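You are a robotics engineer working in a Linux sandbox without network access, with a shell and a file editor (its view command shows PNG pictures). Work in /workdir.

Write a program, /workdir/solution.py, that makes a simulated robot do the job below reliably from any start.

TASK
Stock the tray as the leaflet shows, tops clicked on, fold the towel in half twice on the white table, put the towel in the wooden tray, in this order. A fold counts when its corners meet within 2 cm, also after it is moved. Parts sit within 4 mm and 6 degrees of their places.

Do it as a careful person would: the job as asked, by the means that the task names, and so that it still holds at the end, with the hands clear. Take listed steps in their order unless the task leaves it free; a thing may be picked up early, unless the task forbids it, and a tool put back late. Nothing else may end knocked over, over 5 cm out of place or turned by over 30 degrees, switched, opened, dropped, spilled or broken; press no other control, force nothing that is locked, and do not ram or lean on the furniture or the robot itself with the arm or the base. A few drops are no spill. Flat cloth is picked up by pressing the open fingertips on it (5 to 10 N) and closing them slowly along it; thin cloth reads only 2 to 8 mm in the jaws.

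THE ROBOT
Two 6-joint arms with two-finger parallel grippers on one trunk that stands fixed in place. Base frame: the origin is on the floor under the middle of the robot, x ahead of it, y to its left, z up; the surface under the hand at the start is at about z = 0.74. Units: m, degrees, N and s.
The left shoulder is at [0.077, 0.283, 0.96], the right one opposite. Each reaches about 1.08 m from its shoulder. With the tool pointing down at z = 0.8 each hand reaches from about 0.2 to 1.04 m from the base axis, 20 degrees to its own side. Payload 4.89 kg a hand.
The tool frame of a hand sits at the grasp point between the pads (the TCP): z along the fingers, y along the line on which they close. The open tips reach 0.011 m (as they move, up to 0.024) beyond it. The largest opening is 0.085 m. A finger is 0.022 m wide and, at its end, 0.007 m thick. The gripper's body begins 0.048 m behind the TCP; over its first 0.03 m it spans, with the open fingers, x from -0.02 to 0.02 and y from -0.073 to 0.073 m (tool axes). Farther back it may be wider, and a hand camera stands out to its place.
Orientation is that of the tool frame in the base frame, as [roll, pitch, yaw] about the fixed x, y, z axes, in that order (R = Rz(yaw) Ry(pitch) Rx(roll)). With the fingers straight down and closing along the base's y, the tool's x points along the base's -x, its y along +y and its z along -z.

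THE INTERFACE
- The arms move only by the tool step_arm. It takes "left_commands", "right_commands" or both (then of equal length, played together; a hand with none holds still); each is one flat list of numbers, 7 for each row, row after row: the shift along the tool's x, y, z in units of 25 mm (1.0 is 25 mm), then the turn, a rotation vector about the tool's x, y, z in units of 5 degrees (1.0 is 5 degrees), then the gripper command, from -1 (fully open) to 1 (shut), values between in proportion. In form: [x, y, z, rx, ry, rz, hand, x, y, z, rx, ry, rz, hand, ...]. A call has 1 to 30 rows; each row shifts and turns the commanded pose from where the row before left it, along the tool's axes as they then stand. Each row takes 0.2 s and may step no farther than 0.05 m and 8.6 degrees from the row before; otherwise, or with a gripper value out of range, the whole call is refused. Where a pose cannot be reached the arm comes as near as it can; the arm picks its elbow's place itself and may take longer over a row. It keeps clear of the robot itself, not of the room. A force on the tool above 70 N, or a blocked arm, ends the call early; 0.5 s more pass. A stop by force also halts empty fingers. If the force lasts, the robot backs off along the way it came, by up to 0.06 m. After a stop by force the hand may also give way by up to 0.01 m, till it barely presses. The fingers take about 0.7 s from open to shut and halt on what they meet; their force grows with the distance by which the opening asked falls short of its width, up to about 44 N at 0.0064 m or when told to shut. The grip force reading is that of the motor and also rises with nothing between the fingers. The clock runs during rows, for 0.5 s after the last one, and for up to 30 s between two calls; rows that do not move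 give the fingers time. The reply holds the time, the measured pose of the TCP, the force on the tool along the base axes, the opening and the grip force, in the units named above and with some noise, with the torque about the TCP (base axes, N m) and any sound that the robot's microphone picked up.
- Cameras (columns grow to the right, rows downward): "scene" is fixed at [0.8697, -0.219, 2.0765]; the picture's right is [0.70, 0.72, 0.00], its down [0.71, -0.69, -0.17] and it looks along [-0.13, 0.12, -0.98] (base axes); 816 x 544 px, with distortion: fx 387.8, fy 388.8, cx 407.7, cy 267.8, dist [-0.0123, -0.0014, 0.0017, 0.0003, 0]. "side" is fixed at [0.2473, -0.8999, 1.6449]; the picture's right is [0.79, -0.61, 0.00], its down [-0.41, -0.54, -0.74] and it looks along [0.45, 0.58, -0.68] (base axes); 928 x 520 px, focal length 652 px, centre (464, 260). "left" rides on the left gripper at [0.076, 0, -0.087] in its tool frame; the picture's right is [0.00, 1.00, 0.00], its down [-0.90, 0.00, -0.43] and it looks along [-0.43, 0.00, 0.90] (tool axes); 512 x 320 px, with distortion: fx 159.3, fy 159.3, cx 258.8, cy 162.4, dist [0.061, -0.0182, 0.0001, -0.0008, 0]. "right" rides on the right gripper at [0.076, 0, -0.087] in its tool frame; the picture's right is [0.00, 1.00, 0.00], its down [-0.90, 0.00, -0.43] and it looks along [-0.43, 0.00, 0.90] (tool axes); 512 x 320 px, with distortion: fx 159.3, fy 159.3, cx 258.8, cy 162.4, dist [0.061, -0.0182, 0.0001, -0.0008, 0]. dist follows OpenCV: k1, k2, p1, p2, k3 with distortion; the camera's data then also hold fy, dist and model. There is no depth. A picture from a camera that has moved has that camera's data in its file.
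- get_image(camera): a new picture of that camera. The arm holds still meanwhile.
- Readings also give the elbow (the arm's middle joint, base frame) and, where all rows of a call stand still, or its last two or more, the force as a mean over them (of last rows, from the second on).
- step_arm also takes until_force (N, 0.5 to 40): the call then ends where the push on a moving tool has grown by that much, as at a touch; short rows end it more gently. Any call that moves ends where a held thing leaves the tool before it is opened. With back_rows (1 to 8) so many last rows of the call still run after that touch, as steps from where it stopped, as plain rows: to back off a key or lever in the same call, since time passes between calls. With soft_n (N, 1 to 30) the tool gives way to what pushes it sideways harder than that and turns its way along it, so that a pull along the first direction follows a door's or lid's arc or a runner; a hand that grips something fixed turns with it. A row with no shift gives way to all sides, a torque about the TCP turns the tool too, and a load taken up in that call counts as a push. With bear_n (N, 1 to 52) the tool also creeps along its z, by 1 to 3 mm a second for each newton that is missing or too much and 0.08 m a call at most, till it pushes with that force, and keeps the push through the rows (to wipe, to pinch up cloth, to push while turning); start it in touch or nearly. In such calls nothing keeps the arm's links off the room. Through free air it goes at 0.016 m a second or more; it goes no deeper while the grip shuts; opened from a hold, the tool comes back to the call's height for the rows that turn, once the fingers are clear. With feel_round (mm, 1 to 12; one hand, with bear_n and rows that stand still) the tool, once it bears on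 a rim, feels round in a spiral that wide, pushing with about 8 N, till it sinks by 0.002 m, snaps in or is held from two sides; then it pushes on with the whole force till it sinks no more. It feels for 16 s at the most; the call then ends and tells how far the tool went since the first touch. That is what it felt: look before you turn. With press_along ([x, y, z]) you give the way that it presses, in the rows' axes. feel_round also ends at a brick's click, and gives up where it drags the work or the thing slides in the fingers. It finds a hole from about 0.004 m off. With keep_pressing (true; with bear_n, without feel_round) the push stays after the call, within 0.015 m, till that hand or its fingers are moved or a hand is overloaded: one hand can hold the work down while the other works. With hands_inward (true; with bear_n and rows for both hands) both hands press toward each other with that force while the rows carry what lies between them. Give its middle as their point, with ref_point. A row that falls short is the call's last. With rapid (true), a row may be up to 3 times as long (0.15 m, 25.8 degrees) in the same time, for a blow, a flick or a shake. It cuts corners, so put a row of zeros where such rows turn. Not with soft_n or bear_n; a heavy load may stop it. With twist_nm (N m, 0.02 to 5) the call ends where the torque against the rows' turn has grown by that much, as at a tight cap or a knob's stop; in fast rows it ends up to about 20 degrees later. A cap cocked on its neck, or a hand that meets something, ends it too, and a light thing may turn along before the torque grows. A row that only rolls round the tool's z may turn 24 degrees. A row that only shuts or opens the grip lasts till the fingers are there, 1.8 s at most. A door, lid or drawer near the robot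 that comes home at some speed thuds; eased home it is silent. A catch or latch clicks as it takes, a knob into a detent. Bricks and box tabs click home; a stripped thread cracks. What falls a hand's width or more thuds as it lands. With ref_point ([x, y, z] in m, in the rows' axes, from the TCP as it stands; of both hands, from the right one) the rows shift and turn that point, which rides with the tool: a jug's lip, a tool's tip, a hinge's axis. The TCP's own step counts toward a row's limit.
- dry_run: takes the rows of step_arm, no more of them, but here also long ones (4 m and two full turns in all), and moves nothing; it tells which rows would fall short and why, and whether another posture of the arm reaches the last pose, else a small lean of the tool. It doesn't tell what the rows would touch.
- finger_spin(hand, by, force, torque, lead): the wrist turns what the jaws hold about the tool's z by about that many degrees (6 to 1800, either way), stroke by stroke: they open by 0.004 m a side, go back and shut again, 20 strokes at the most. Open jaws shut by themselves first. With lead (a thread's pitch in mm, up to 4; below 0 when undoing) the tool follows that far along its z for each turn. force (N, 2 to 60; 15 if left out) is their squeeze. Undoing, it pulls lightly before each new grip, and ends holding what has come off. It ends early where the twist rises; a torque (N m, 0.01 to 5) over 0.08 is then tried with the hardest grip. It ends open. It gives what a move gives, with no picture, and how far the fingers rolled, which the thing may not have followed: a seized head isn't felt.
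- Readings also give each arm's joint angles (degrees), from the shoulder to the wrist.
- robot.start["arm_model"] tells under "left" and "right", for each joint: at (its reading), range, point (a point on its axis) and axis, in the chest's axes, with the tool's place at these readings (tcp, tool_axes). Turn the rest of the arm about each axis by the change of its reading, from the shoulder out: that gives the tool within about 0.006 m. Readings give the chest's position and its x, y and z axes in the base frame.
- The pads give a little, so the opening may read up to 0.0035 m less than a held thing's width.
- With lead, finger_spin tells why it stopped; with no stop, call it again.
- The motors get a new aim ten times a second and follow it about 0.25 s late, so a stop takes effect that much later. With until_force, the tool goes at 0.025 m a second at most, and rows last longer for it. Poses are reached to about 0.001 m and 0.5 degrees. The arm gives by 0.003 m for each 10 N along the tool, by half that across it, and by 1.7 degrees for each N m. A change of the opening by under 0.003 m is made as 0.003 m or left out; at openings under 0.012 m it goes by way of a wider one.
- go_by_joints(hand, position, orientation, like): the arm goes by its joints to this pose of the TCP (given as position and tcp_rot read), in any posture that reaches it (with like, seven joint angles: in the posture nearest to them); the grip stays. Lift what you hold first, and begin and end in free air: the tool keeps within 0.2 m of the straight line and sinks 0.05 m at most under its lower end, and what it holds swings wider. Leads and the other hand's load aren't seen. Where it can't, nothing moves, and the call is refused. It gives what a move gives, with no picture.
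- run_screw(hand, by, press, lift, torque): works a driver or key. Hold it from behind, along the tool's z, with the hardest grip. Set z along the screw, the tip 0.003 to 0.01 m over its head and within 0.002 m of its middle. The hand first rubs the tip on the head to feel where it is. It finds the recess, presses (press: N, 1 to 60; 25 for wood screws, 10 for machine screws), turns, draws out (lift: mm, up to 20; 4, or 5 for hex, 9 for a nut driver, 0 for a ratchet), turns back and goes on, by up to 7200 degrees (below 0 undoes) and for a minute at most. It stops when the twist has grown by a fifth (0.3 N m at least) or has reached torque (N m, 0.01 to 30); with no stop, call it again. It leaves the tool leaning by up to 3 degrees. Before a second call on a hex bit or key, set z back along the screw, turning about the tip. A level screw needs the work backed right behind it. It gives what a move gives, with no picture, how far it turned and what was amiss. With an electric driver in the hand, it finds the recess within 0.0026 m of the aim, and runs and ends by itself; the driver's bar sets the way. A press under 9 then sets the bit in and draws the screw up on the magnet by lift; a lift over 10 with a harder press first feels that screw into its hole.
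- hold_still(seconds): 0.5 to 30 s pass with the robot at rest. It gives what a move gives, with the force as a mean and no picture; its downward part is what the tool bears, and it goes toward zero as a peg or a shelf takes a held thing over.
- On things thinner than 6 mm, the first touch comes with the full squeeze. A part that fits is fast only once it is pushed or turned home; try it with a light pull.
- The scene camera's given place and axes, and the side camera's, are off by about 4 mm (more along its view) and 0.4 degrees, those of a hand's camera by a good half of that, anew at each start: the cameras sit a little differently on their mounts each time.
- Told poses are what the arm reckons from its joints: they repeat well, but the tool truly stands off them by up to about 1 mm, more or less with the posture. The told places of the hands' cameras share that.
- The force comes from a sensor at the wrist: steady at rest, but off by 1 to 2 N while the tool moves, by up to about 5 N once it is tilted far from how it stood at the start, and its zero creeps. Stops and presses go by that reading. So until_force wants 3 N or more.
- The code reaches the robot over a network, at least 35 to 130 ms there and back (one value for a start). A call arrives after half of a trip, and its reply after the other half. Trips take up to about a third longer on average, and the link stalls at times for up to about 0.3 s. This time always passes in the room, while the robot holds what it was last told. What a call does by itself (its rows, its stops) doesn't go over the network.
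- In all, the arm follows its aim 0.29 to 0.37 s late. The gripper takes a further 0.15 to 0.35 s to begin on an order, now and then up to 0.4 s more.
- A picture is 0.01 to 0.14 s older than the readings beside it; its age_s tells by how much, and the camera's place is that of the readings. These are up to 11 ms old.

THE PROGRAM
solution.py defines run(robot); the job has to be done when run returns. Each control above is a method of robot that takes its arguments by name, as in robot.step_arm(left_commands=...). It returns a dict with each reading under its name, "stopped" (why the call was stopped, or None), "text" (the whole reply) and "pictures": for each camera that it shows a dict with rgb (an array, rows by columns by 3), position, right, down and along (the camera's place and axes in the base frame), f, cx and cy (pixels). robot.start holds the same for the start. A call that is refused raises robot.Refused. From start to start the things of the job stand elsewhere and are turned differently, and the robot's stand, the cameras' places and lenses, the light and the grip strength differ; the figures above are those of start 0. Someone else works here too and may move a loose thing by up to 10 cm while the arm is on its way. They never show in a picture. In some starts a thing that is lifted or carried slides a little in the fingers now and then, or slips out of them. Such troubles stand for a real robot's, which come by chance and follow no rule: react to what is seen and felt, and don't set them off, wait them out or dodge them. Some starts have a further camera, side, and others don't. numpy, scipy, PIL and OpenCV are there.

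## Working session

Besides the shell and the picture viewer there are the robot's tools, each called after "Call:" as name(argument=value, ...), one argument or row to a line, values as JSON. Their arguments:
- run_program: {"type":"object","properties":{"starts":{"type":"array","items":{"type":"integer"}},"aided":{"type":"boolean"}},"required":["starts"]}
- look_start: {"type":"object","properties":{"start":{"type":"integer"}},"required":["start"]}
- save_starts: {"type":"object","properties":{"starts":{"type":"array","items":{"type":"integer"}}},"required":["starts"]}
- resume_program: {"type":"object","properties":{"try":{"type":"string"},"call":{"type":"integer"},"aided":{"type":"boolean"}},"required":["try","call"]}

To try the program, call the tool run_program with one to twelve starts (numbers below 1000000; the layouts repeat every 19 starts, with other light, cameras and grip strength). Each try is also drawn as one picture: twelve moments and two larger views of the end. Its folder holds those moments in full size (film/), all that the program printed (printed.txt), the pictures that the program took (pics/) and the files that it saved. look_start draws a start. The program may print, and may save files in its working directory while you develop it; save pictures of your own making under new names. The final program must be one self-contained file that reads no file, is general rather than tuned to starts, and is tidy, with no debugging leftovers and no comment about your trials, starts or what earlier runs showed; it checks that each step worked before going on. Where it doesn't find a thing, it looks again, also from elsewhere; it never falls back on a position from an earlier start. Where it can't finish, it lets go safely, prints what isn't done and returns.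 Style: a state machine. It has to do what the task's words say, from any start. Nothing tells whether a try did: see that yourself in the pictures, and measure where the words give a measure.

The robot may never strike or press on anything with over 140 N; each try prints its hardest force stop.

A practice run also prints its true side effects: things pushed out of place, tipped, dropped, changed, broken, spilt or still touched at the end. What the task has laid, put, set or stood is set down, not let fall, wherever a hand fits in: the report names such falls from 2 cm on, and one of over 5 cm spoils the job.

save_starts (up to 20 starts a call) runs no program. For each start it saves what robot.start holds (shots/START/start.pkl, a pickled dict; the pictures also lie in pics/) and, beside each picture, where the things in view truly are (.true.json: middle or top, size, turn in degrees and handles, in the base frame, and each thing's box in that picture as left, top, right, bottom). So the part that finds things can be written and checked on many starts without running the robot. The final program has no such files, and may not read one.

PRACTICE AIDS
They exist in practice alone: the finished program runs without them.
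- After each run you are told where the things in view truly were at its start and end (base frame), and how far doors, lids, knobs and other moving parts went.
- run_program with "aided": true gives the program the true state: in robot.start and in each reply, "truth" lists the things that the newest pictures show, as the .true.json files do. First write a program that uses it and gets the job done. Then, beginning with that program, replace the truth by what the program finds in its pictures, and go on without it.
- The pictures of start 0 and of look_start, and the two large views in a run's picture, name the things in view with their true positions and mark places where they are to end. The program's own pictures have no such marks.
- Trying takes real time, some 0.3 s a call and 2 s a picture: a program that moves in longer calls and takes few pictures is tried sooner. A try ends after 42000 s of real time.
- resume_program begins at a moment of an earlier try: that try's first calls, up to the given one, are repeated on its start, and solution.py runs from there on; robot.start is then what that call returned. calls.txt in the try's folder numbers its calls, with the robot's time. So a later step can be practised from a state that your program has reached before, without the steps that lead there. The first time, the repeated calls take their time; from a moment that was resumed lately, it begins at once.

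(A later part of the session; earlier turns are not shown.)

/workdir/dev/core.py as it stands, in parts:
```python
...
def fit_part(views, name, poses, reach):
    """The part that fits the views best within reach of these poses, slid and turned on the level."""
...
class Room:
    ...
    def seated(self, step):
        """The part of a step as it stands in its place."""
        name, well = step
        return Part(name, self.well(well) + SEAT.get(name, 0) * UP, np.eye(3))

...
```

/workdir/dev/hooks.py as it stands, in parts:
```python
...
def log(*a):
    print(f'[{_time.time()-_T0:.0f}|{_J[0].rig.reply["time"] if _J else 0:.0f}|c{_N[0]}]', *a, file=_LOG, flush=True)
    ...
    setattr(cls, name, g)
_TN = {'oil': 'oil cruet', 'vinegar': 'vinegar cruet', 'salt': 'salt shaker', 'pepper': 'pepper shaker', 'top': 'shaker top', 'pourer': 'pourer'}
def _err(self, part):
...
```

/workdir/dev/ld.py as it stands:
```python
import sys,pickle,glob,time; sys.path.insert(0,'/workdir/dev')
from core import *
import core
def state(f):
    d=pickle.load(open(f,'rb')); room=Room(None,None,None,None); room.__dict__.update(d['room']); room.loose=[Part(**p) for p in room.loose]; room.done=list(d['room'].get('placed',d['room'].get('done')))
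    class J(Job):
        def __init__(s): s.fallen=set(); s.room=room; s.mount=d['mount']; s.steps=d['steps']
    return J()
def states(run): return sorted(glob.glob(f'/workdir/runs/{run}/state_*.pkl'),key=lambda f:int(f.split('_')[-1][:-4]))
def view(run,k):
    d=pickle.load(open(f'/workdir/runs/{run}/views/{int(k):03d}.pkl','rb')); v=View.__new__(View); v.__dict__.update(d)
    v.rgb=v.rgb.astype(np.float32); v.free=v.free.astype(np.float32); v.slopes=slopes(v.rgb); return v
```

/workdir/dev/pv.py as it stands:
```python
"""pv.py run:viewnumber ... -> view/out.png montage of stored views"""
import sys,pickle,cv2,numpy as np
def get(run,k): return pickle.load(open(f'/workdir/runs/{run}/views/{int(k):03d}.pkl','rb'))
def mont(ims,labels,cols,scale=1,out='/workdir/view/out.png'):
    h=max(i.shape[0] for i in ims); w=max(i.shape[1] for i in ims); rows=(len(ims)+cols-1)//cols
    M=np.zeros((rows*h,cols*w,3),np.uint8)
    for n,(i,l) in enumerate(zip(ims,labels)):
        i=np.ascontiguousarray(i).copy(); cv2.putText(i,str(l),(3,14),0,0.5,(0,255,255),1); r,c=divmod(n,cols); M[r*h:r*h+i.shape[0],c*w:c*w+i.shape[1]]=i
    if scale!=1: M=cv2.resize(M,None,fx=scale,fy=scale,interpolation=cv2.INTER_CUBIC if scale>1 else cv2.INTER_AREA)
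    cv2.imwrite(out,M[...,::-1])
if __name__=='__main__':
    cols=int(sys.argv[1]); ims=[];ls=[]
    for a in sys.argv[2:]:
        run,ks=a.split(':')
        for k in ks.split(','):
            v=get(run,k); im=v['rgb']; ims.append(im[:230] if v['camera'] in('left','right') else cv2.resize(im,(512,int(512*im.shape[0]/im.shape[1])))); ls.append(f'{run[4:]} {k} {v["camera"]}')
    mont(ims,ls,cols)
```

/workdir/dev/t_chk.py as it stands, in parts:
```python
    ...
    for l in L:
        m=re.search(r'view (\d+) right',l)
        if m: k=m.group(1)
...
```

```bash
cd /workdir && cat dev/src/c_parts.py
```

```text
# ---------------------------------------------------------------- the parts

DARK, PLAIN, SHINY = range(3)


class Shape:
    """A turned part, in mm. profile: rows of height, radius and the look from there on.
    marks: circles on it, as x, y, height, radius and 1 if they are darker inside, -1 if lighter, else 0.
    shade: the height below which its outline is unclear while it stands."""

    def __init__(self, profile, marks=(), shade=0):
        self.z, self.r = np.array(profile, float).T[:2] / 1000
        self.looks, self.height, self.shade = [row[2] for row in profile], self.z[-1], shade / 1000
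        rims = [(0, 0, z, r, look == DARK, False) for z, r, look in profile]
        rows = []
        for x, y, z, r, sign, mark in rims + [(*m, True) for m in marks]:
            out = circle(int(4 + r) * (1 + mark))
            rows.append(np.c_[(out * r + [x, y, z]) / 1000, np.cross(UP, out), out * sign, np.full(len(out), mark)])
        self.circles = np.vstack(rows)

    def flanks(self, eye):
        """The silhouette lines seen from eye, and the streaks of light between them on metal."""
        rows = []
        for z0, z1, r0, r1, look in zip(self.z, self.z[1:], self.r, self.r[1:], self.looks):
            if z1 - z0 < 0.003:
                continue
            count, slope = int((z1 - z0) / 0.004) + 1, (r1 - r0) / (z1 - z0)
            z = z0 + (z1 - z0) * (np.arange(count) + 0.5) / count
            r = r0 + slope * (z - z0)
            cosine = (r - slope * (z - eye[2])) / (np.hypot(*eye[:2]) + 1e-9)
            for share in (-1, -0.45, -0.15, 0.15, 0.45, 1) if look == SHINY else (-1, 1):
                a = np.arctan2(eye[1], eye[0]) + share * np.arccos(np.clip(cosine, -1, 1))
                out = np.c_[np.cos(a), np.sin(a), 0 * a]
                row = np.c_[out[:, :2] * r[:, None], z, out * slope + UP, out * (look == DARK), np.full(count, abs(share) < 1)]
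                rows.append(row[np.abs(cosine) < 1])
        return rows

    def outline(self, foot, axes, view):
        """The silhouette and the marks that the part shows to this view."""
        eye = (view.position - foot) @ axes
        rows = np.vstack([self.circles] + self.flanks(eye))
        rows = rows[rows[:, 2] >= self.shade * (axes[2, 2] > 0.9)]
        steps = np.arange(-0.081, 0.082, 0.002)
        way = rows[:, None, :3] + unit(eye - rows[:, :3])[:, None] * steps[:, None]
        inside = np.hypot(way[..., 0], way[..., 1]) < np.interp(way[..., 2], self.z, self.r, 0, 0) - 0.0003
        rows = rows[~(inside & ((steps > 0) | (rows[:, 9:] == 0))).any(axis=1)]
        return foot + rows[:, :3] @ axes.T, rows[:, 3:6] @ axes.T, rows[:, 6:9] @ axes.T


@dataclass
class Kind:
    shape: Shape
    count: int
    telling: float      # the height on it of what shows best from above
    tips: float         # the height of the fingertips when it is taken standing
    width: float        # what the jaws then read
    sure: float         # the agreement from which on it counts as seen


CRUET = Shape([(0, 20, DARK), (31, 20, PLAIN), (54, 20, DARK), (63, 19.7, DARK), (73, 18, DARK), (85, 10.5, DARK), (102, 10.5, DARK)],
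              [(0, 0, 102, 7.2, 1)], shade=54)
SALT = Shape([(0, 20, PLAIN), (51, 20, PLAIN), (51.1, 16.8, PLAIN), (60, 16.8, PLAIN)], [(0, 0, 60, 13.6, 1), (0, 0, 60, 17, -1)])
PEPPER = Shape([(0, 20, DARK), (25, 20, DARK), (51, 20, DARK), (51.1, 16.8, DARK), (60, 16.8, DARK)], shade=25)
TOP = Shape([(0, 21, PLAIN), (12, 21, PLAIN), (17, 15.5, PLAIN)], [(x, y, 17, 1.5, 1) for x, y, _ in 8.2 * circle(6)] + [(0, 0, 0, 17.4, 0)])
POURER = Shape([(0, 6.8, DARK), (12, 7, DARK), (12.1, 11.5, SHINY), (21, 11, PLAIN), (21.1, 4, SHINY), (52, 2.2, PLAIN)],
               [(0, 0, 12, 7, 1)])
KINDS = {"oil": Kind(CRUET, 1, 0.068, 0.044, 0.04, 0.4), "vinegar": Kind(CRUET, 1, 0.068, 0.044, 0.04, 0.4),
         "pepper": Kind(PEPPER, 1, 0.048, 0.03, 0.04, 0.35), "top": Kind(TOP, 2, 0.015, 0.003, 0.042, 0.35),
         "salt": Kind(SALT, 1, 0.06, 0.03, 0.04, 0.26), "pourer": Kind(POURER, 2, 0.006, 0.002, 0.022, 0.42)}
TINTS = {"oil": "oil", "vinegar": "vinegar", "pepper": "black", "pourer": "black"}


@dataclass(eq=False)
class Part:
    name: str
    foot: np.ndarray
    axes: np.ndarray
    score: float = 0.0

    @property
    def kind(self):
        return KINDS[self.name]

    @property
    def upright(self):
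        return self.axes[2, 2] > 0.9

    @property
    def lying(self):
        return abs(self.axes[2, 2]) < 0.5

    def point(self, along):
        return self.foot + along * self.axes[:, 2]

    def middle(self):
        return self.point(0.016 if self.name == "pourer" else self.kind.shape.height / 2)

    def moved(self, pose, to):
        """The part as it is once the hand that holds it has gone from one pose to another."""
        R = to[1] @ pose[1].T
        return Part(self.name, to[0] + R @ (self.foot - pose[0]), R @ self.axes)

    def slices(self):
        shape = self.kind.shape
        z = np.union1d(shape.z, np.arange(0, shape.height, 0.012))
        return np.c_[self.foot + z[:, None] * self.axes[:, 2], np.interp(z, shape.z, shape.r)]

    def posts(self):
        """Upright cylinders (x, y, radius, top) that hold the part."""
        x, y, z, r = self.slices().T
        return np.c_[x, y, r, z + r * np.hypot(*self.axes[:2, 2])]

    def spheres(self):
        """Small spheres on the part's skin."""
        rim = circle(6) @ self.axes.T
        return np.vstack([np.c_[s[:3] + max(s[3] - 0.004, 0) * rim, np.full(6, 0.004)] for s in self.slices()])


def resting(name, ground, fallen=False, step=10):
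    """The poses (foot, axes) in which such a part may rest over a point of the ground; fallen: also on its side or head."""
    def lying(lean, height, along, step):
        turns = [turn(UP, yaw) @ turn(LEFT, lean) for yaw in range(0, 360, step)]
        return [(ground + height * UP - along * axes[:, 2], axes) for axes in turns]

    if name == "pourer":
        return lying(94, 0.0117, 0.006, step)
    if name == "top":
        return [(ground, turn(UP, yaw)) for yaw in range(0, 60, 10)] + [(ground + TOP.height * UP, turn(LEFT, 180))] * fallen
    return [(ground, np.eye(3))] + lying(90, 0.02, KINDS[name].shape.height / 2, 4) * fallen


def best_pose(views, name, poses, shifts):
    """The part in the best of these poses, each tried at all shifts."""
    shape = KINDS[name].shape
    scores = np.array([np.mean([view.agreement(shape.outline(*pose, view), shifts) for view in views], 0) for pose in poses])
    i, k = np.unravel_index(scores.argmax(), scores.shape)
    return Part(name, poses[i][0] + shifts[k], poses[i][1], scores[i, k])


def fit_part(views, name, poses, reach):
    """The part that fits the views best within reach of these poses, slid and turned on the level."""
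    if name in TINTS and name != "pourer" and len(poses) > 1:
        plain, views = views, [view.tinted(TINTS[name]) for view in views]
        part = best_pose(views, name, poses, square(reach, 0.002))
        if part.upright:
            return fit_part(plain, name, [(part.foot, part.axes)], 0.006)
        poses, reach = [(part.foot, part.axes)] * 2, 0.002
    part = best_pose(views, name, poses, square(reach, 0.0012))
    for reach, spread in ((0.0016, 7), (0.0006, 2.5)):
        pivot = part.point(0.007) if name == "pourer" else part.middle()
        turns = [turn(UP, a) for a in (np.linspace(-spread, spread, 5) if len(poses) > 1 else [0])]
        part = best_pose(views, name, [(pivot + T @ (part.foot - pivot), T @ part.axes) for T in turns], square(reach, reach / 3))
    return part


def likeness(name, chart, view, lying=False):
    """For each cell, how much it looks as if such a part were there, and whether the view sees it."""
    colours, seen = chart.draw(view, TABLE_Z + (0.012 if name == "pourer" else 0.02 if lying else KINDS[name].telling))
    if name == "salt" and lying:
        score = 2 * chart.around(ramp(np.linalg.norm(slopes(colours * 200), axis=-1), 2, 8), 0.033)
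        score *= ramp(chart.around(ramp(np.ptp(colours, axis=2), 0.2, 0.1) * ramp(colours.min(axis=2), 0.3, 0.5), 0.036), 0.75, 0.95)
    elif name in ("salt", "top"):
        gy, gx = np.moveaxis(slopes(colours * 200), -1, 0)
        x, y = np.moveaxis(chart.kernel(0.024), -1, 0)
        band, a = (np.hypot(x, y) > 0.011) & (np.hypot(x, y) < (0.02 if name == "salt" else 0.023)), 2 * np.arctan2(y, x)
        score = sum(cv2.filter2D(np.float32(d / (gx ** 2 + gy ** 2 + 4)), -1, np.float32(k * band / band.sum()))
                    for d, k in ((gx ** 2 - gy ** 2, np.cos(a)), (2 * gx * gy, np.sin(a))))
        score *= chart.around(ramp(colours.min(axis=2), 0.3, 0.5), 0.016)
    else:
        tint = tints(colours)[TINTS[name]]
        radius = 0.0055 if name == "pourer" else 0.015
        score = chart.around(tint, radius) - chart.around(tint, radius + 0.016, radius + 0.007)
    return score, ramp(chart.around(seen, 0.025), 0.8, 1)


def blend(chart, views, measure):
    """The mean of measure(view) -> (values, seen) over the views, the steep ones counting most."""
    total, weights = 0, 0.1
    for view in views:
        values, seen = measure(view)
        slant = np.linalg.norm(chart.xy - view.position[:2], axis=-1) / (view.position[2] - TABLE_Z)
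        weight = seen * np.exp(-(slant / 0.9) ** 2)
        total, weights = total + weight * values, weights + weight
    return total / weights


def candidates(name, chart, views, allowed, ground, fallen):
    """The likeliest places of such a part, each fitted to the two views that see it most steeply."""
    found = []
    for lying in {False, fallen and name not in ("pourer", "top")}:
        likely = blend(chart, views, lambda view: likeness(name, chart, view, lying))
        for level, xy in chart.peaks(np.where(allowed, likely, -1), KINDS[name].count + 3, 0.03):
            seeing = sorted((v for v in views if v.sees(at(xy, 0.77) + 0.02 * circle(6)).all()), key=lambda v: apart(v.position, xy))
            if seeing and level > 0.15:
                reach = 0.004 if name == "pourer" else 0.034 if lying else 0.012
                part = fit_part(seeing[:2], name, resting(name, ground(xy), lying or fallen and name == "top", 20), reach)
                found.append((part.score + 0.6 * min(level, 0.3 if fallen else 1), part))
    best = []
    for _, part in sorted(found, key=lambda f: -f[0]):
        if all(apart(part.middle(), other.middle()) > 0.015 for other in best):
            best.append(part)
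    return best


def towel_mask(chart, views, z):
    """Where the checked cloth lies."""
    def checks(view):
        colours, seen = chart.draw(view, z)
        red = np.uint8(tints(colours)["towel"] > 0.5)
        return cv2.morphologyEx(red, cv2.MORPH_CLOSE, chart.disc(0.025)), ramp(chart.around(seen, 0.015), 0.8, 1)

    mask = cv2.morphologyEx(np.uint8(blend(chart, views, checks) > 0.45), cv2.MORPH_OPEN, chart.disc(0.008))
    count, labels, stats, _ = cv2.connectedComponentsWithStats(mask)
    return labels == 1 + stats[1:, cv2.CC_STAT_AREA].argmax() if count > 1 else mask > 0
```

```bash
cd /workdir && cat dev/tr.py; python dev/tr.py 013_start7 tray "salt shaker" "pepper shaker" | cut -c1-200; grep -E "inventory" runs/013_start7/log.txt | sed -E 's/inventory \[.*\] tray/tray/' | cut -c1-260; grep -E "STATE fit|lower|since the first|heard" runs/013_start7/log.txt | tail -22 | cut -c1-170
```

```text
"""tr.py run -> when things truly moved (by view)"""
import sys,pickle,glob,numpy as np,re
run=sys.argv[1]; names=sys.argv[2:]
calls={int(m.group(2)):m.group(1) for m in re.finditer(r'\|c(\d+)\]\s+view (\d+)',open(f'/workdir/runs/{run}/log.txt').read())}
last={}
for f in sorted(glob.glob(f'/workdir/runs/{run}/views/*.pkl')):
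    d=pickle.load(open(f,'rb')); k=int(f[-7:-4])
    for t in d['truth'] or []:
        if 'centre' in t and any(n in t['name'] for n in names):
            c=np.array(t['centre']); L=last.setdefault(t['name'],[])
            if not any(np.linalg.norm(c-o)<.002 for o in L): L.append(c); print('view',k,'call',calls.get(k),t['name'],c,t.get('yaw'),t.get('tilt'))
view 1 call 2 salt shaker [0.679 0.099 0.77 ] -128.0 0
view 1 call 2 pepper shaker [0.924 0.233 0.77 ] -47.0 0
view 3 call 5 wooden tray [ 0.769 -0.365  0.753] -90.0 0
view 30 call 111 salt shaker [0.684 0.081 0.77 ] -101.0 0
view 77 call 270 salt shaker [0.693 0.064 0.77 ] -70.0 0
view 92 call 315 salt shaker [ 0.708 -0.093  0.77 ] -87.0 0
view 94 call 330 salt shaker [ 0.871 -0.399  0.776] -44.0 0
view 96 call 346 pepper shaker [ 0.694 -0.091  0.77 ] -45.0 0
view 97 call 359 pepper shaker [ 0.871 -0.465  0.776] -28.0 0
view 99 call 375 salt shaker [ 0.873 -0.399  0.776] -28.0 0
view 99 call 375 pepper shaker [ 0.874 -0.466  0.776] -28.0 0
view 99 call 375 wooden tray [ 0.772 -0.366  0.753] -90.0 0
[84|65|c42]   tray [ 0.7691 -0.3654 -0.2283] table [ 0.9351 -0.0708] {'left': [2.6, 1.9, -1.2, 6.1, -4.5, -0.4], 'right': [0.4, 3.2, 1.8, 4.5, 0.7, -2.7], 'scene': [1.8, 0.3, -4.3, 0.6, 3.9, -6.7], 'side': [0.0, 0.0, 0.0, 0.0, 0.0, 0.0]}
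[393|354|c179]   tray [ 0.7691 -0.3654 -0.2283] table [ 0.9351 -0.0708] {'left': [2.6, 1.9, -1.2, 6.1, -4.5, -0.4], 'right': [0.4, 3.2, 1.8, 4.5, 0.7, -2.7], 'scene': [1.8, 0.3, -4.3, 0.6, 3.9, -6.7], 'side': [0.0, 0.0, 0.0, 0.0, 0.0, 0.0]}
[513|432|c230]   tray [ 0.7691 -0.3654 -0.2283] table [ 0.9351 -0.0708] {'left': [2.6, 1.9, -1.2, 6.1, -4.5, -0.4], 'right': [0.4, 3.2, 1.8, 4.5, 0.7, -2.7], 'scene': [1.8, 0.3, -4.3, 0.6, 3.9, -6.7], 'side': [0.0, 0.0, 0.0, 0.0, 0.0, 0.0]}
[608|518|c255]   tray [ 0.7691 -0.3654 -0.2283] table [ 0.9351 -0.0708] {'left': [2.6, 1.9, -1.2, 6.1, -4.5, -0.4], 'right': [0.4, 3.2, 1.8, 4.5, 0.7, -2.7], 'scene': [1.8, 0.3, -4.3, 0.6, 3.9, -6.7], 'side': [0.0, 0.0, 0.0, 0.0, 0.0, 0.0]}
[713|587|c298]   tray [ 0.7691 -0.3654 -0.2283] table [ 0.9351 -0.0708] {'left': [2.6, 1.9, -1.2, 6.1, -4.5, -0.4], 'right': [0.4, 3.2, 1.8, 4.5, 0.7, -2.7], 'scene': [1.8, 0.3, -4.3, 0.6, 3.9, -6.7], 'side': [0.0, 0.0, 0.0, 0.0, 0.0, 0.0]}
[1123|903|c431]   tray [ 0.7714 -0.3671  0.0702] table [ 0.9351 -0.0708] {'left': [2.6, 1.9, -1.2, 6.1, -4.5, -0.4], 'right': [0.4, 3.2, 1.8, 4.5, 0.7, -2.7], 'scene': [1.8, 0.3, -4.3, 0.6, 3.9, -6.7], 'side': [0.0, 0.0, 0.0, 0.0, 0.0, 0.0]}
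[1154|930|c451]   tray [ 0.7714 -0.3671  0.0702] table [ 0.9351 -0.0708] {'left': [2.6, 1.9, -1.2, 6.1, -4.5, -0.4], 'right': [0.4, 3.2, 1.8, 4.5, 0.7, -2.7], 'scene': [1.8, 0.3, -4.3, 0.6, 3.9, -6.7], 'side': [0.0, 0.0, 0.0, 0.0, 0.0, 0.0]}
[1186|959|c472]   tray [ 0.7714 -0.3671  0.0702] table [ 0.9351 -0.0708] {'left': [2.6, 1.9, -1.2, 6.1, -4.5, -0.4], 'right': [0.4, 3.2, 1.8, 4.5, 0.7, -2.7], 'scene': [1.8, 0.3, -4.3, 0.6, 3.9, -6.7], 'side': [0.0, 0.0, 0.0, 0.0, 0.0, 0.0]}
[320|281|c136]   lower -0.1
[336|301|c146] STATE fit [('pourer', 1)]
[415|377|c193]   lower -0.4
[434|391|c202] STATE fit [('pourer', 1)]
[452|403|c207]   lower 1.3
[456|403|c208]     step_arm 12 {'bear_n': 20} R [853.6, -332.0, 881.8] F[-0.2, -1.4, 21.3] w7.5 ['heard: snap']
[635|538|c264]   lower -0.3
[781|635|c309]   lower -0.5
[803|660|c321] STATE fit [('salt', 2)]
[819|671|c325]   lower 3.7
[850|702|c340]   lower 0.3
[866|720|c350] STATE fit [('pepper', 3)]
[882|732|c355]   lower 3.8
[899|749|c365] STATE fit [('top', 2)]
[911|757|c368]   lower 8.3
[951|757|c369]     step_arm 5 {'bear_n': 8, 'feel_round': 4} R [871.8, -405.0, 823.7] F[1.7, 3.4, 6.6] w41.5 ['the right tool went since the first touch: [0.0004, -0.0058
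[958|775|c370]     step_arm 12 {'bear_n': 20} R [872.7, -404.7, 820.3] F[-0.2, 5.0, 19.0] w41.5 ['heard: snap']
[992|808|c384]   lower -0.6
[1009|827|c394] STATE fit [('top', 3)]
[1021|835|c397]   lower 8.9
[1055|835|c398]     step_arm 5 {'bear_n': 8, 'feel_round': 4} R [868.8, -465.9, 830.5] F[-1.2, 0.2, 7.3] w42.0 ['the right tool went since the first touch: [-0.0027, -0.0
[1073|866|c406]   lower 9.5
```

```bash
cd /workdir && cat > dev/fits.py <<'E'
"""fits.py runs -> per fit: part, lower, feel_round travel, snap"""
import sys,re
for run in sys.argv[1:]:
    out=[]; st=None
    for l in open(f'/workdir/runs/{run}/log.txt'):
        m=re.search(r"STATE (\w+) \[\('(\w+)', (\d)",l)
        if m:
            st=m.group(1)
            if st=='fit': out.append(m.group(2)[:3]+m.group(3))
        elif 'STATE' in l: st=None
        if st in('fit','check'):
            m=re.search(r'lower (\S+)',l)
            if m: out[-1]+=(' ' if st=='fit' else ' H')+m.group(1)
            m=re.search(r'first touch: \[(.*?)\]',l)
            if m: out[-1]+=' F'+str([round(float(x)*1000) for x in m.group(1).split(',')]).replace(' ','')
            if 'snap' in l: out[-1]+='*'
            if 'TROUBLE' in l: out[-1]+='!'
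    print(run,' | '.join(out))
E
python dev/fits.py $(cd runs; ls -d 012_start* 013_start*)
```

```text
012_start0 oil0 0.8 | vin1 0.4 | pou0! | pou0 1.5* | pou1 3.2* | sal2 5.4 | pep3 0.2
012_start1 oil0 0.1!
012_start10 oil0 0.1!
012_start12 oil0 0.6 | vin1 -0.4 | pou0 1.5*
012_start13 oil0 0.1!
012_start16 oil0 0.1 | vin1 -0.1 | pou0 2.9* | pou1 1.8* | sal2 0.1 | pep3 0.2!
012_start17 oil0 0.0!
012_start2 
012_start3 oil0 -0.1 | vin1 -0.0 | pou0 2.2* | pou1 1.9* | sal2 -0.2 | pep3 0.2 | top2 2.6 H1.7* | top3 8.3 H-8.7! | top3 8.4 H-8.5! | top3 7.4 H-8.6! | top3 7.9 H-8.8!
012_start6 oil0! | oil0 0.3 | vin1 0.4 | pou0 3.0* | pou1 1.8* | sal2 4.1 | pep3! | pep3 1.3!
012_start7 oil0 6.0!
012_start8 oil0 -0.0!
013_start0 oil0 -0.3 | vin1 -0.0 | pou0 4.0 20.8 10.4 H0.7* | pou1 1.3* | sal2 0.1 | pep3 0.0 | top2! | top2 2.4* | top3 2.3 H1.6*
013_start1 oil0 0.0 | vin1 0.2 | pou0 1.2* | pou1 2.9* | sal2 -0.1 | pep3 -0.1 | top2! | top2 2.4 H0.8* | top3 2.2*
013_start10 oil0 -0.0 | vin1 -0.4 | pou0 1.1* | pou1 1.7* | sal2 2.6 | pep3 0.1 | top2 2.1* | top3 2.5*
013_start12 oil0 0.0 | vin1 0.1 | pou0 1.1* | pou1 1.5* | sal2 -0.3 | pep3 0.3 | top2! | top2 2.1* | top3 2.6*
013_start13 oil0 0.1 | vin1 16.5 F[0,0,0] | pou0 1.7* | pou1 2.2* | sal2 0.0 | pep3 17.0 F[0,0,-17] | top2 2.2 H1.4* | top3 2.3*
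013_start16 oil0 0.1 | vin1 0.2 | pou0 2.1* | pou1 2.1* | sal2 0.2 | pep3 -0.1 | top2 2.4 H1.8* | top3 2.5*
013_start17 oil0 0.0 | vin1 -0.0 | pou0 9.0* | pou1 1.7* | sal2 2.3 | pep3 0.1 | top2 2.4 H1.2* | top3 2.3 H1.1*
013_start2 oil0 0.2 | vin1 -0.0 | pou0 0.9* | pou1 1.0* | sal2 0.1 | pep3 -0.2 | top2 2.3 H1.0* | top3 2.3 H1.0*
013_start3 oil0 0.1 | vin1 0.2 | pou0 2.4* | pou1 2.0* | sal2 0.1 | pep3 -0.3 | top2 2.4 H1.8* | top3 2.4*
013_start6 oil0 0.2 | vin1 0.5 | pou0 4.0* | pou1 1.5* | sal2 0.4 | pep3 0.2 | top2 1.3 H0.7* | top3 2.4*
013_start7 oil0 4.2 | vin1 0.1 | pou0 3.3* | pou1! | pou1 1.3* | sal2 3.7 | pep3 3.8 | top2 8.3 F[0,-6,-4]* | top3 8.9 F[-3,-2,-1] H9.5!
013_start8 oil0 0.4 | vin1 -0.1 | pou0 1.1* | pou1 1.3* | sal2 -0.2 | pep3 0.1 | top2 2.4* | top3 2.3*
```

```bash
cd /workdir && python dev/pv.py 3 013_start7:11,12,13,89,90,91
```

```text
(no output)
```

View /workdir/view/out.png

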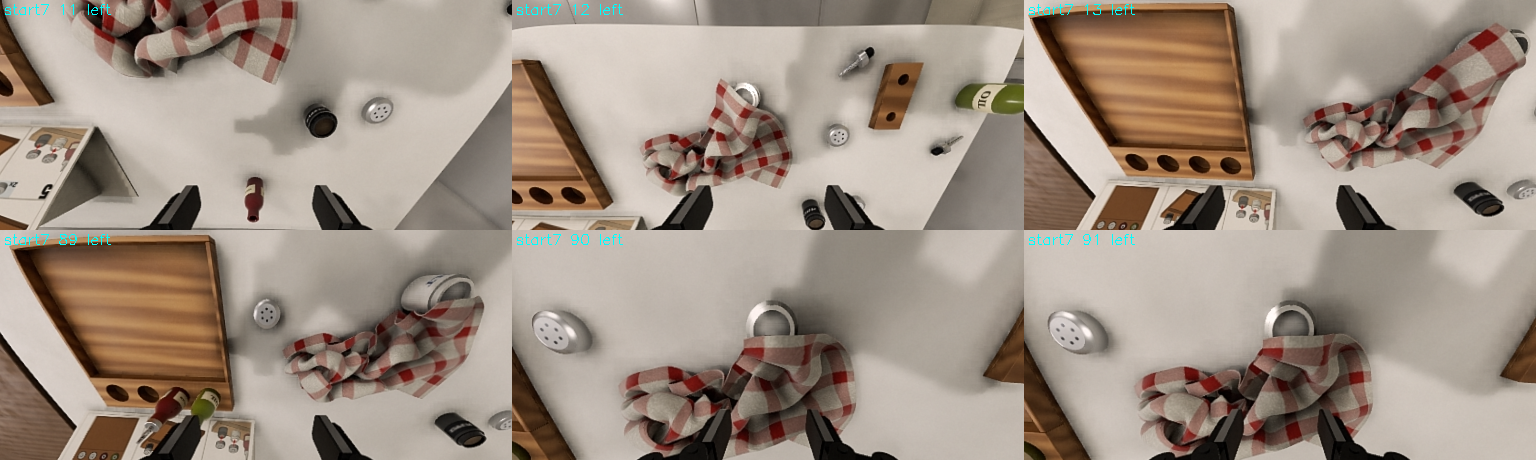

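```bash
cd /workdir && python - <<'E'
import re,glob
for f in sorted(glob.glob('runs/01[23]_start*/log.txt')):
    out=[]; st=None
    for l in open(f):
        m=re.search(r"STATE (\w+) \[\('(\w+)', (\d)",l)
        if m: st=m.group(1,2)
        elif 'STATE' in l: st=None
        if st==('fit','top'):
            m=re.search(r'R \[(\S+), (\S+), (\S+)\] F\[(.*?)\]',l)
            if m: z=float(m.group(3))
            m2=re.search(r'lower (\S+)',l)
            if m2: z0=z-float(m2.group(1)); e=m2.group(1)
            if "'bear_n': 20" in l: out.append(f"{e}->{z-z0:.1f}{'*' if 'snap' in l else ''}")
    if out: print(f.split('/')[1],*out)
E
```

```text
012_start3 2.6->-1.3 8.3->-19.3 8.4->-12.1 7.4->-19.2 7.9->-17.4
013_start0 2.4->0.5* 2.3->-0.8
013_start1 2.4->-1.8 2.2->-3.6*
013_start10 2.1->-0.4* 2.5->-0.3*
013_start12 2.1->-1.4* 2.6->-1.9*
013_start13 2.2->-0.7 2.3->-2.4*
013_start16 2.4->-1.5 2.5->-1.8*
013_start17 2.4->-1.2 2.3->-1.8
013_start2 2.3->-2.3 2.3->-2.0
013_start3 2.4->-0.2 2.4->-1.7*
013_start6 1.3->0.8 2.4->0.8*
013_start7 8.3->-2.0* 8.9->4.8
013_start8 2.4->-0.3* 2.3->-1.3*
```

```bash
cd /workdir && cat > /tmp/t.py <<'E'
import sys,re; sys.path.insert(0,'/workdir/dev')
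from ld import *
TN={'oil':'oil cruet','vinegar':'vinegar cruet','salt':'salt shaker','pepper':'pepper shaker'}
for f in sorted(glob.glob('runs/013_start*/log.txt')):
    run=f.split('/')[1]; out=[]; st=None; J=state(states(run)[0])
    for l in open(f):
        m=re.search(r"STATE (\w+) \[\('(\w+)', (\d)",l)
        if m: st=m.groups()
        elif 'STATE' in l: st=None
        m=re.search(r'view (\d+) right',l)
        if m and st and st[0]=='check' and st[1] in TN:
            v=view(run,m.group(1)); part=J.room.seated((st[1],int(st[2]))); t=[t for t in v.truth if t['name']==TN[st[1]]][0]
            r=fit_part([v],part.name,[(part.foot,part.axes)],.006)
            out.append(f"{st[1][:3]} nom{np.round((part.foot-t['centre'])[:2]*1000,1).tolist()} see{np.round((r.foot-t['centre'])[:2]*1000,1).tolist()}{r.score:.2f}".replace(', ',','))
    print(run[4:],*out)
E
python /tmp/t.py
```

```text
start0 oil nom[-0.1,0.6] see[-0.8,0.6]0.38 vin nom[-0.1,0.6] see[-1.0,0.4]0.55 sal nom[-0.1,-0.4] see[-0.1,-0.1]0.72 pep nom[-0.1,0.6] see[1.7,6.0]0.31
start1 oil nom[0.3,0.5] see[-0.9,1.0]0.34 vin nom[0.1,0.5] see[-0.8,0.0]0.47 sal nom[-1.1,1.5] see[-1.1,0.9]0.71 pep nom[-0.2,0.5] see[2.8,4.7]0.30
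start10 oil nom[0.2,0.3] see[-0.3,0.1]0.24 vin nom[-0.7,0.3] see[-0.9,-0.3]0.41 sal nom[-0.7,0.3] see[-0.7,-0.2]0.66 pep nom[-0.6,0.3] see[-0.3,-0.1]0.35
start12 oil nom[-0.4,-0.1] see[-1.4,0.4]0.41 vin nom[-1.6,-0.1] see[-1.6,-0.1]0.55 sal nom[0.2,0.9] see[-0.8,0.2]0.66 pep nom[-1.0,0.9] see[0.8,5.1]0.34
start13 oil nom[0.4,-0.3] see[-0.3,-0.3]0.35 vin nom[-0.6,0.7] see[-0.8,-0.3]0.50 sal nom[1.5,-0.3] see[0.3,-0.8]0.68 pep nom[0.6,0.7] see[4.0,3.1]0.26
start16 oil nom[0.4,0.3] see[0.2,-0.1]0.45 vin nom[0.4,0.3] see[0.2,0.5]0.53 sal nom[0.5,0.3] see[-0.4,0.8]0.68 pep nom[0.5,0.3] see[4.0,3.0]0.26
start17 oil nom[-1.1,0.2] see[-1.1,0.0]0.36 vin nom[-1.1,-0.8] see[-1.1,-0.3]0.53 sal nom[-0.1,0.2] see[-0.1,0.0]0.67 pep nom[-0.1,0.2] see[2.3,5.2]0.31
start2 oil nom[0.4,-1.2] see[-0.8,-0.3]0.42 vin nom[1.2,-1.2] see[0.0,-0.7]0.48 sal nom[1.1,-0.2] see[0.5,-0.5]0.69 pep nom[0.9,-0.2] see[3.1,3.0]0.31
start3 oil nom[0.6,-0.1] see[-0.4,-0.3]0.45 vin nom[0.6,-0.1] see[-0.1,-0.3]0.49 sal nom[0.5,-0.1] see[-0.4,0.2]0.66 pep nom[0.4,0.9] see[1.8,4.5]0.31
start6 oil nom[0.1,-1.9] see[0.1,-0.7]0.42 vin nom[-0.8,-0.9] see[-0.1,-0.9]0.56 sal nom[-0.8,-0.9] see[-0.3,-1.2]0.70 pep nom[-0.7,0.1] see[0.5,4.7]0.29
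start7 oil nom[-0.5,-0.8] see[-0.9,-0.9]0.36 vin nom[0.2,-0.8] see[-0.8,-0.2]0.53 sal nom[-0.1,0.2] see[-0.6,-1.0]0.67 pep nom[-0.3,0.2] see[1.1,3.8]0.31
start8 oil nom[-0.5,1.7] see[-1.1,1.1]0.33 vin nom[-0.5,0.7] see[-0.8,0.7]0.50 sal nom[-0.5,0.7] see[-1.0,0.4]0.68 pep nom[-0.5,0.7] see[2.5,4.3]0.34
```

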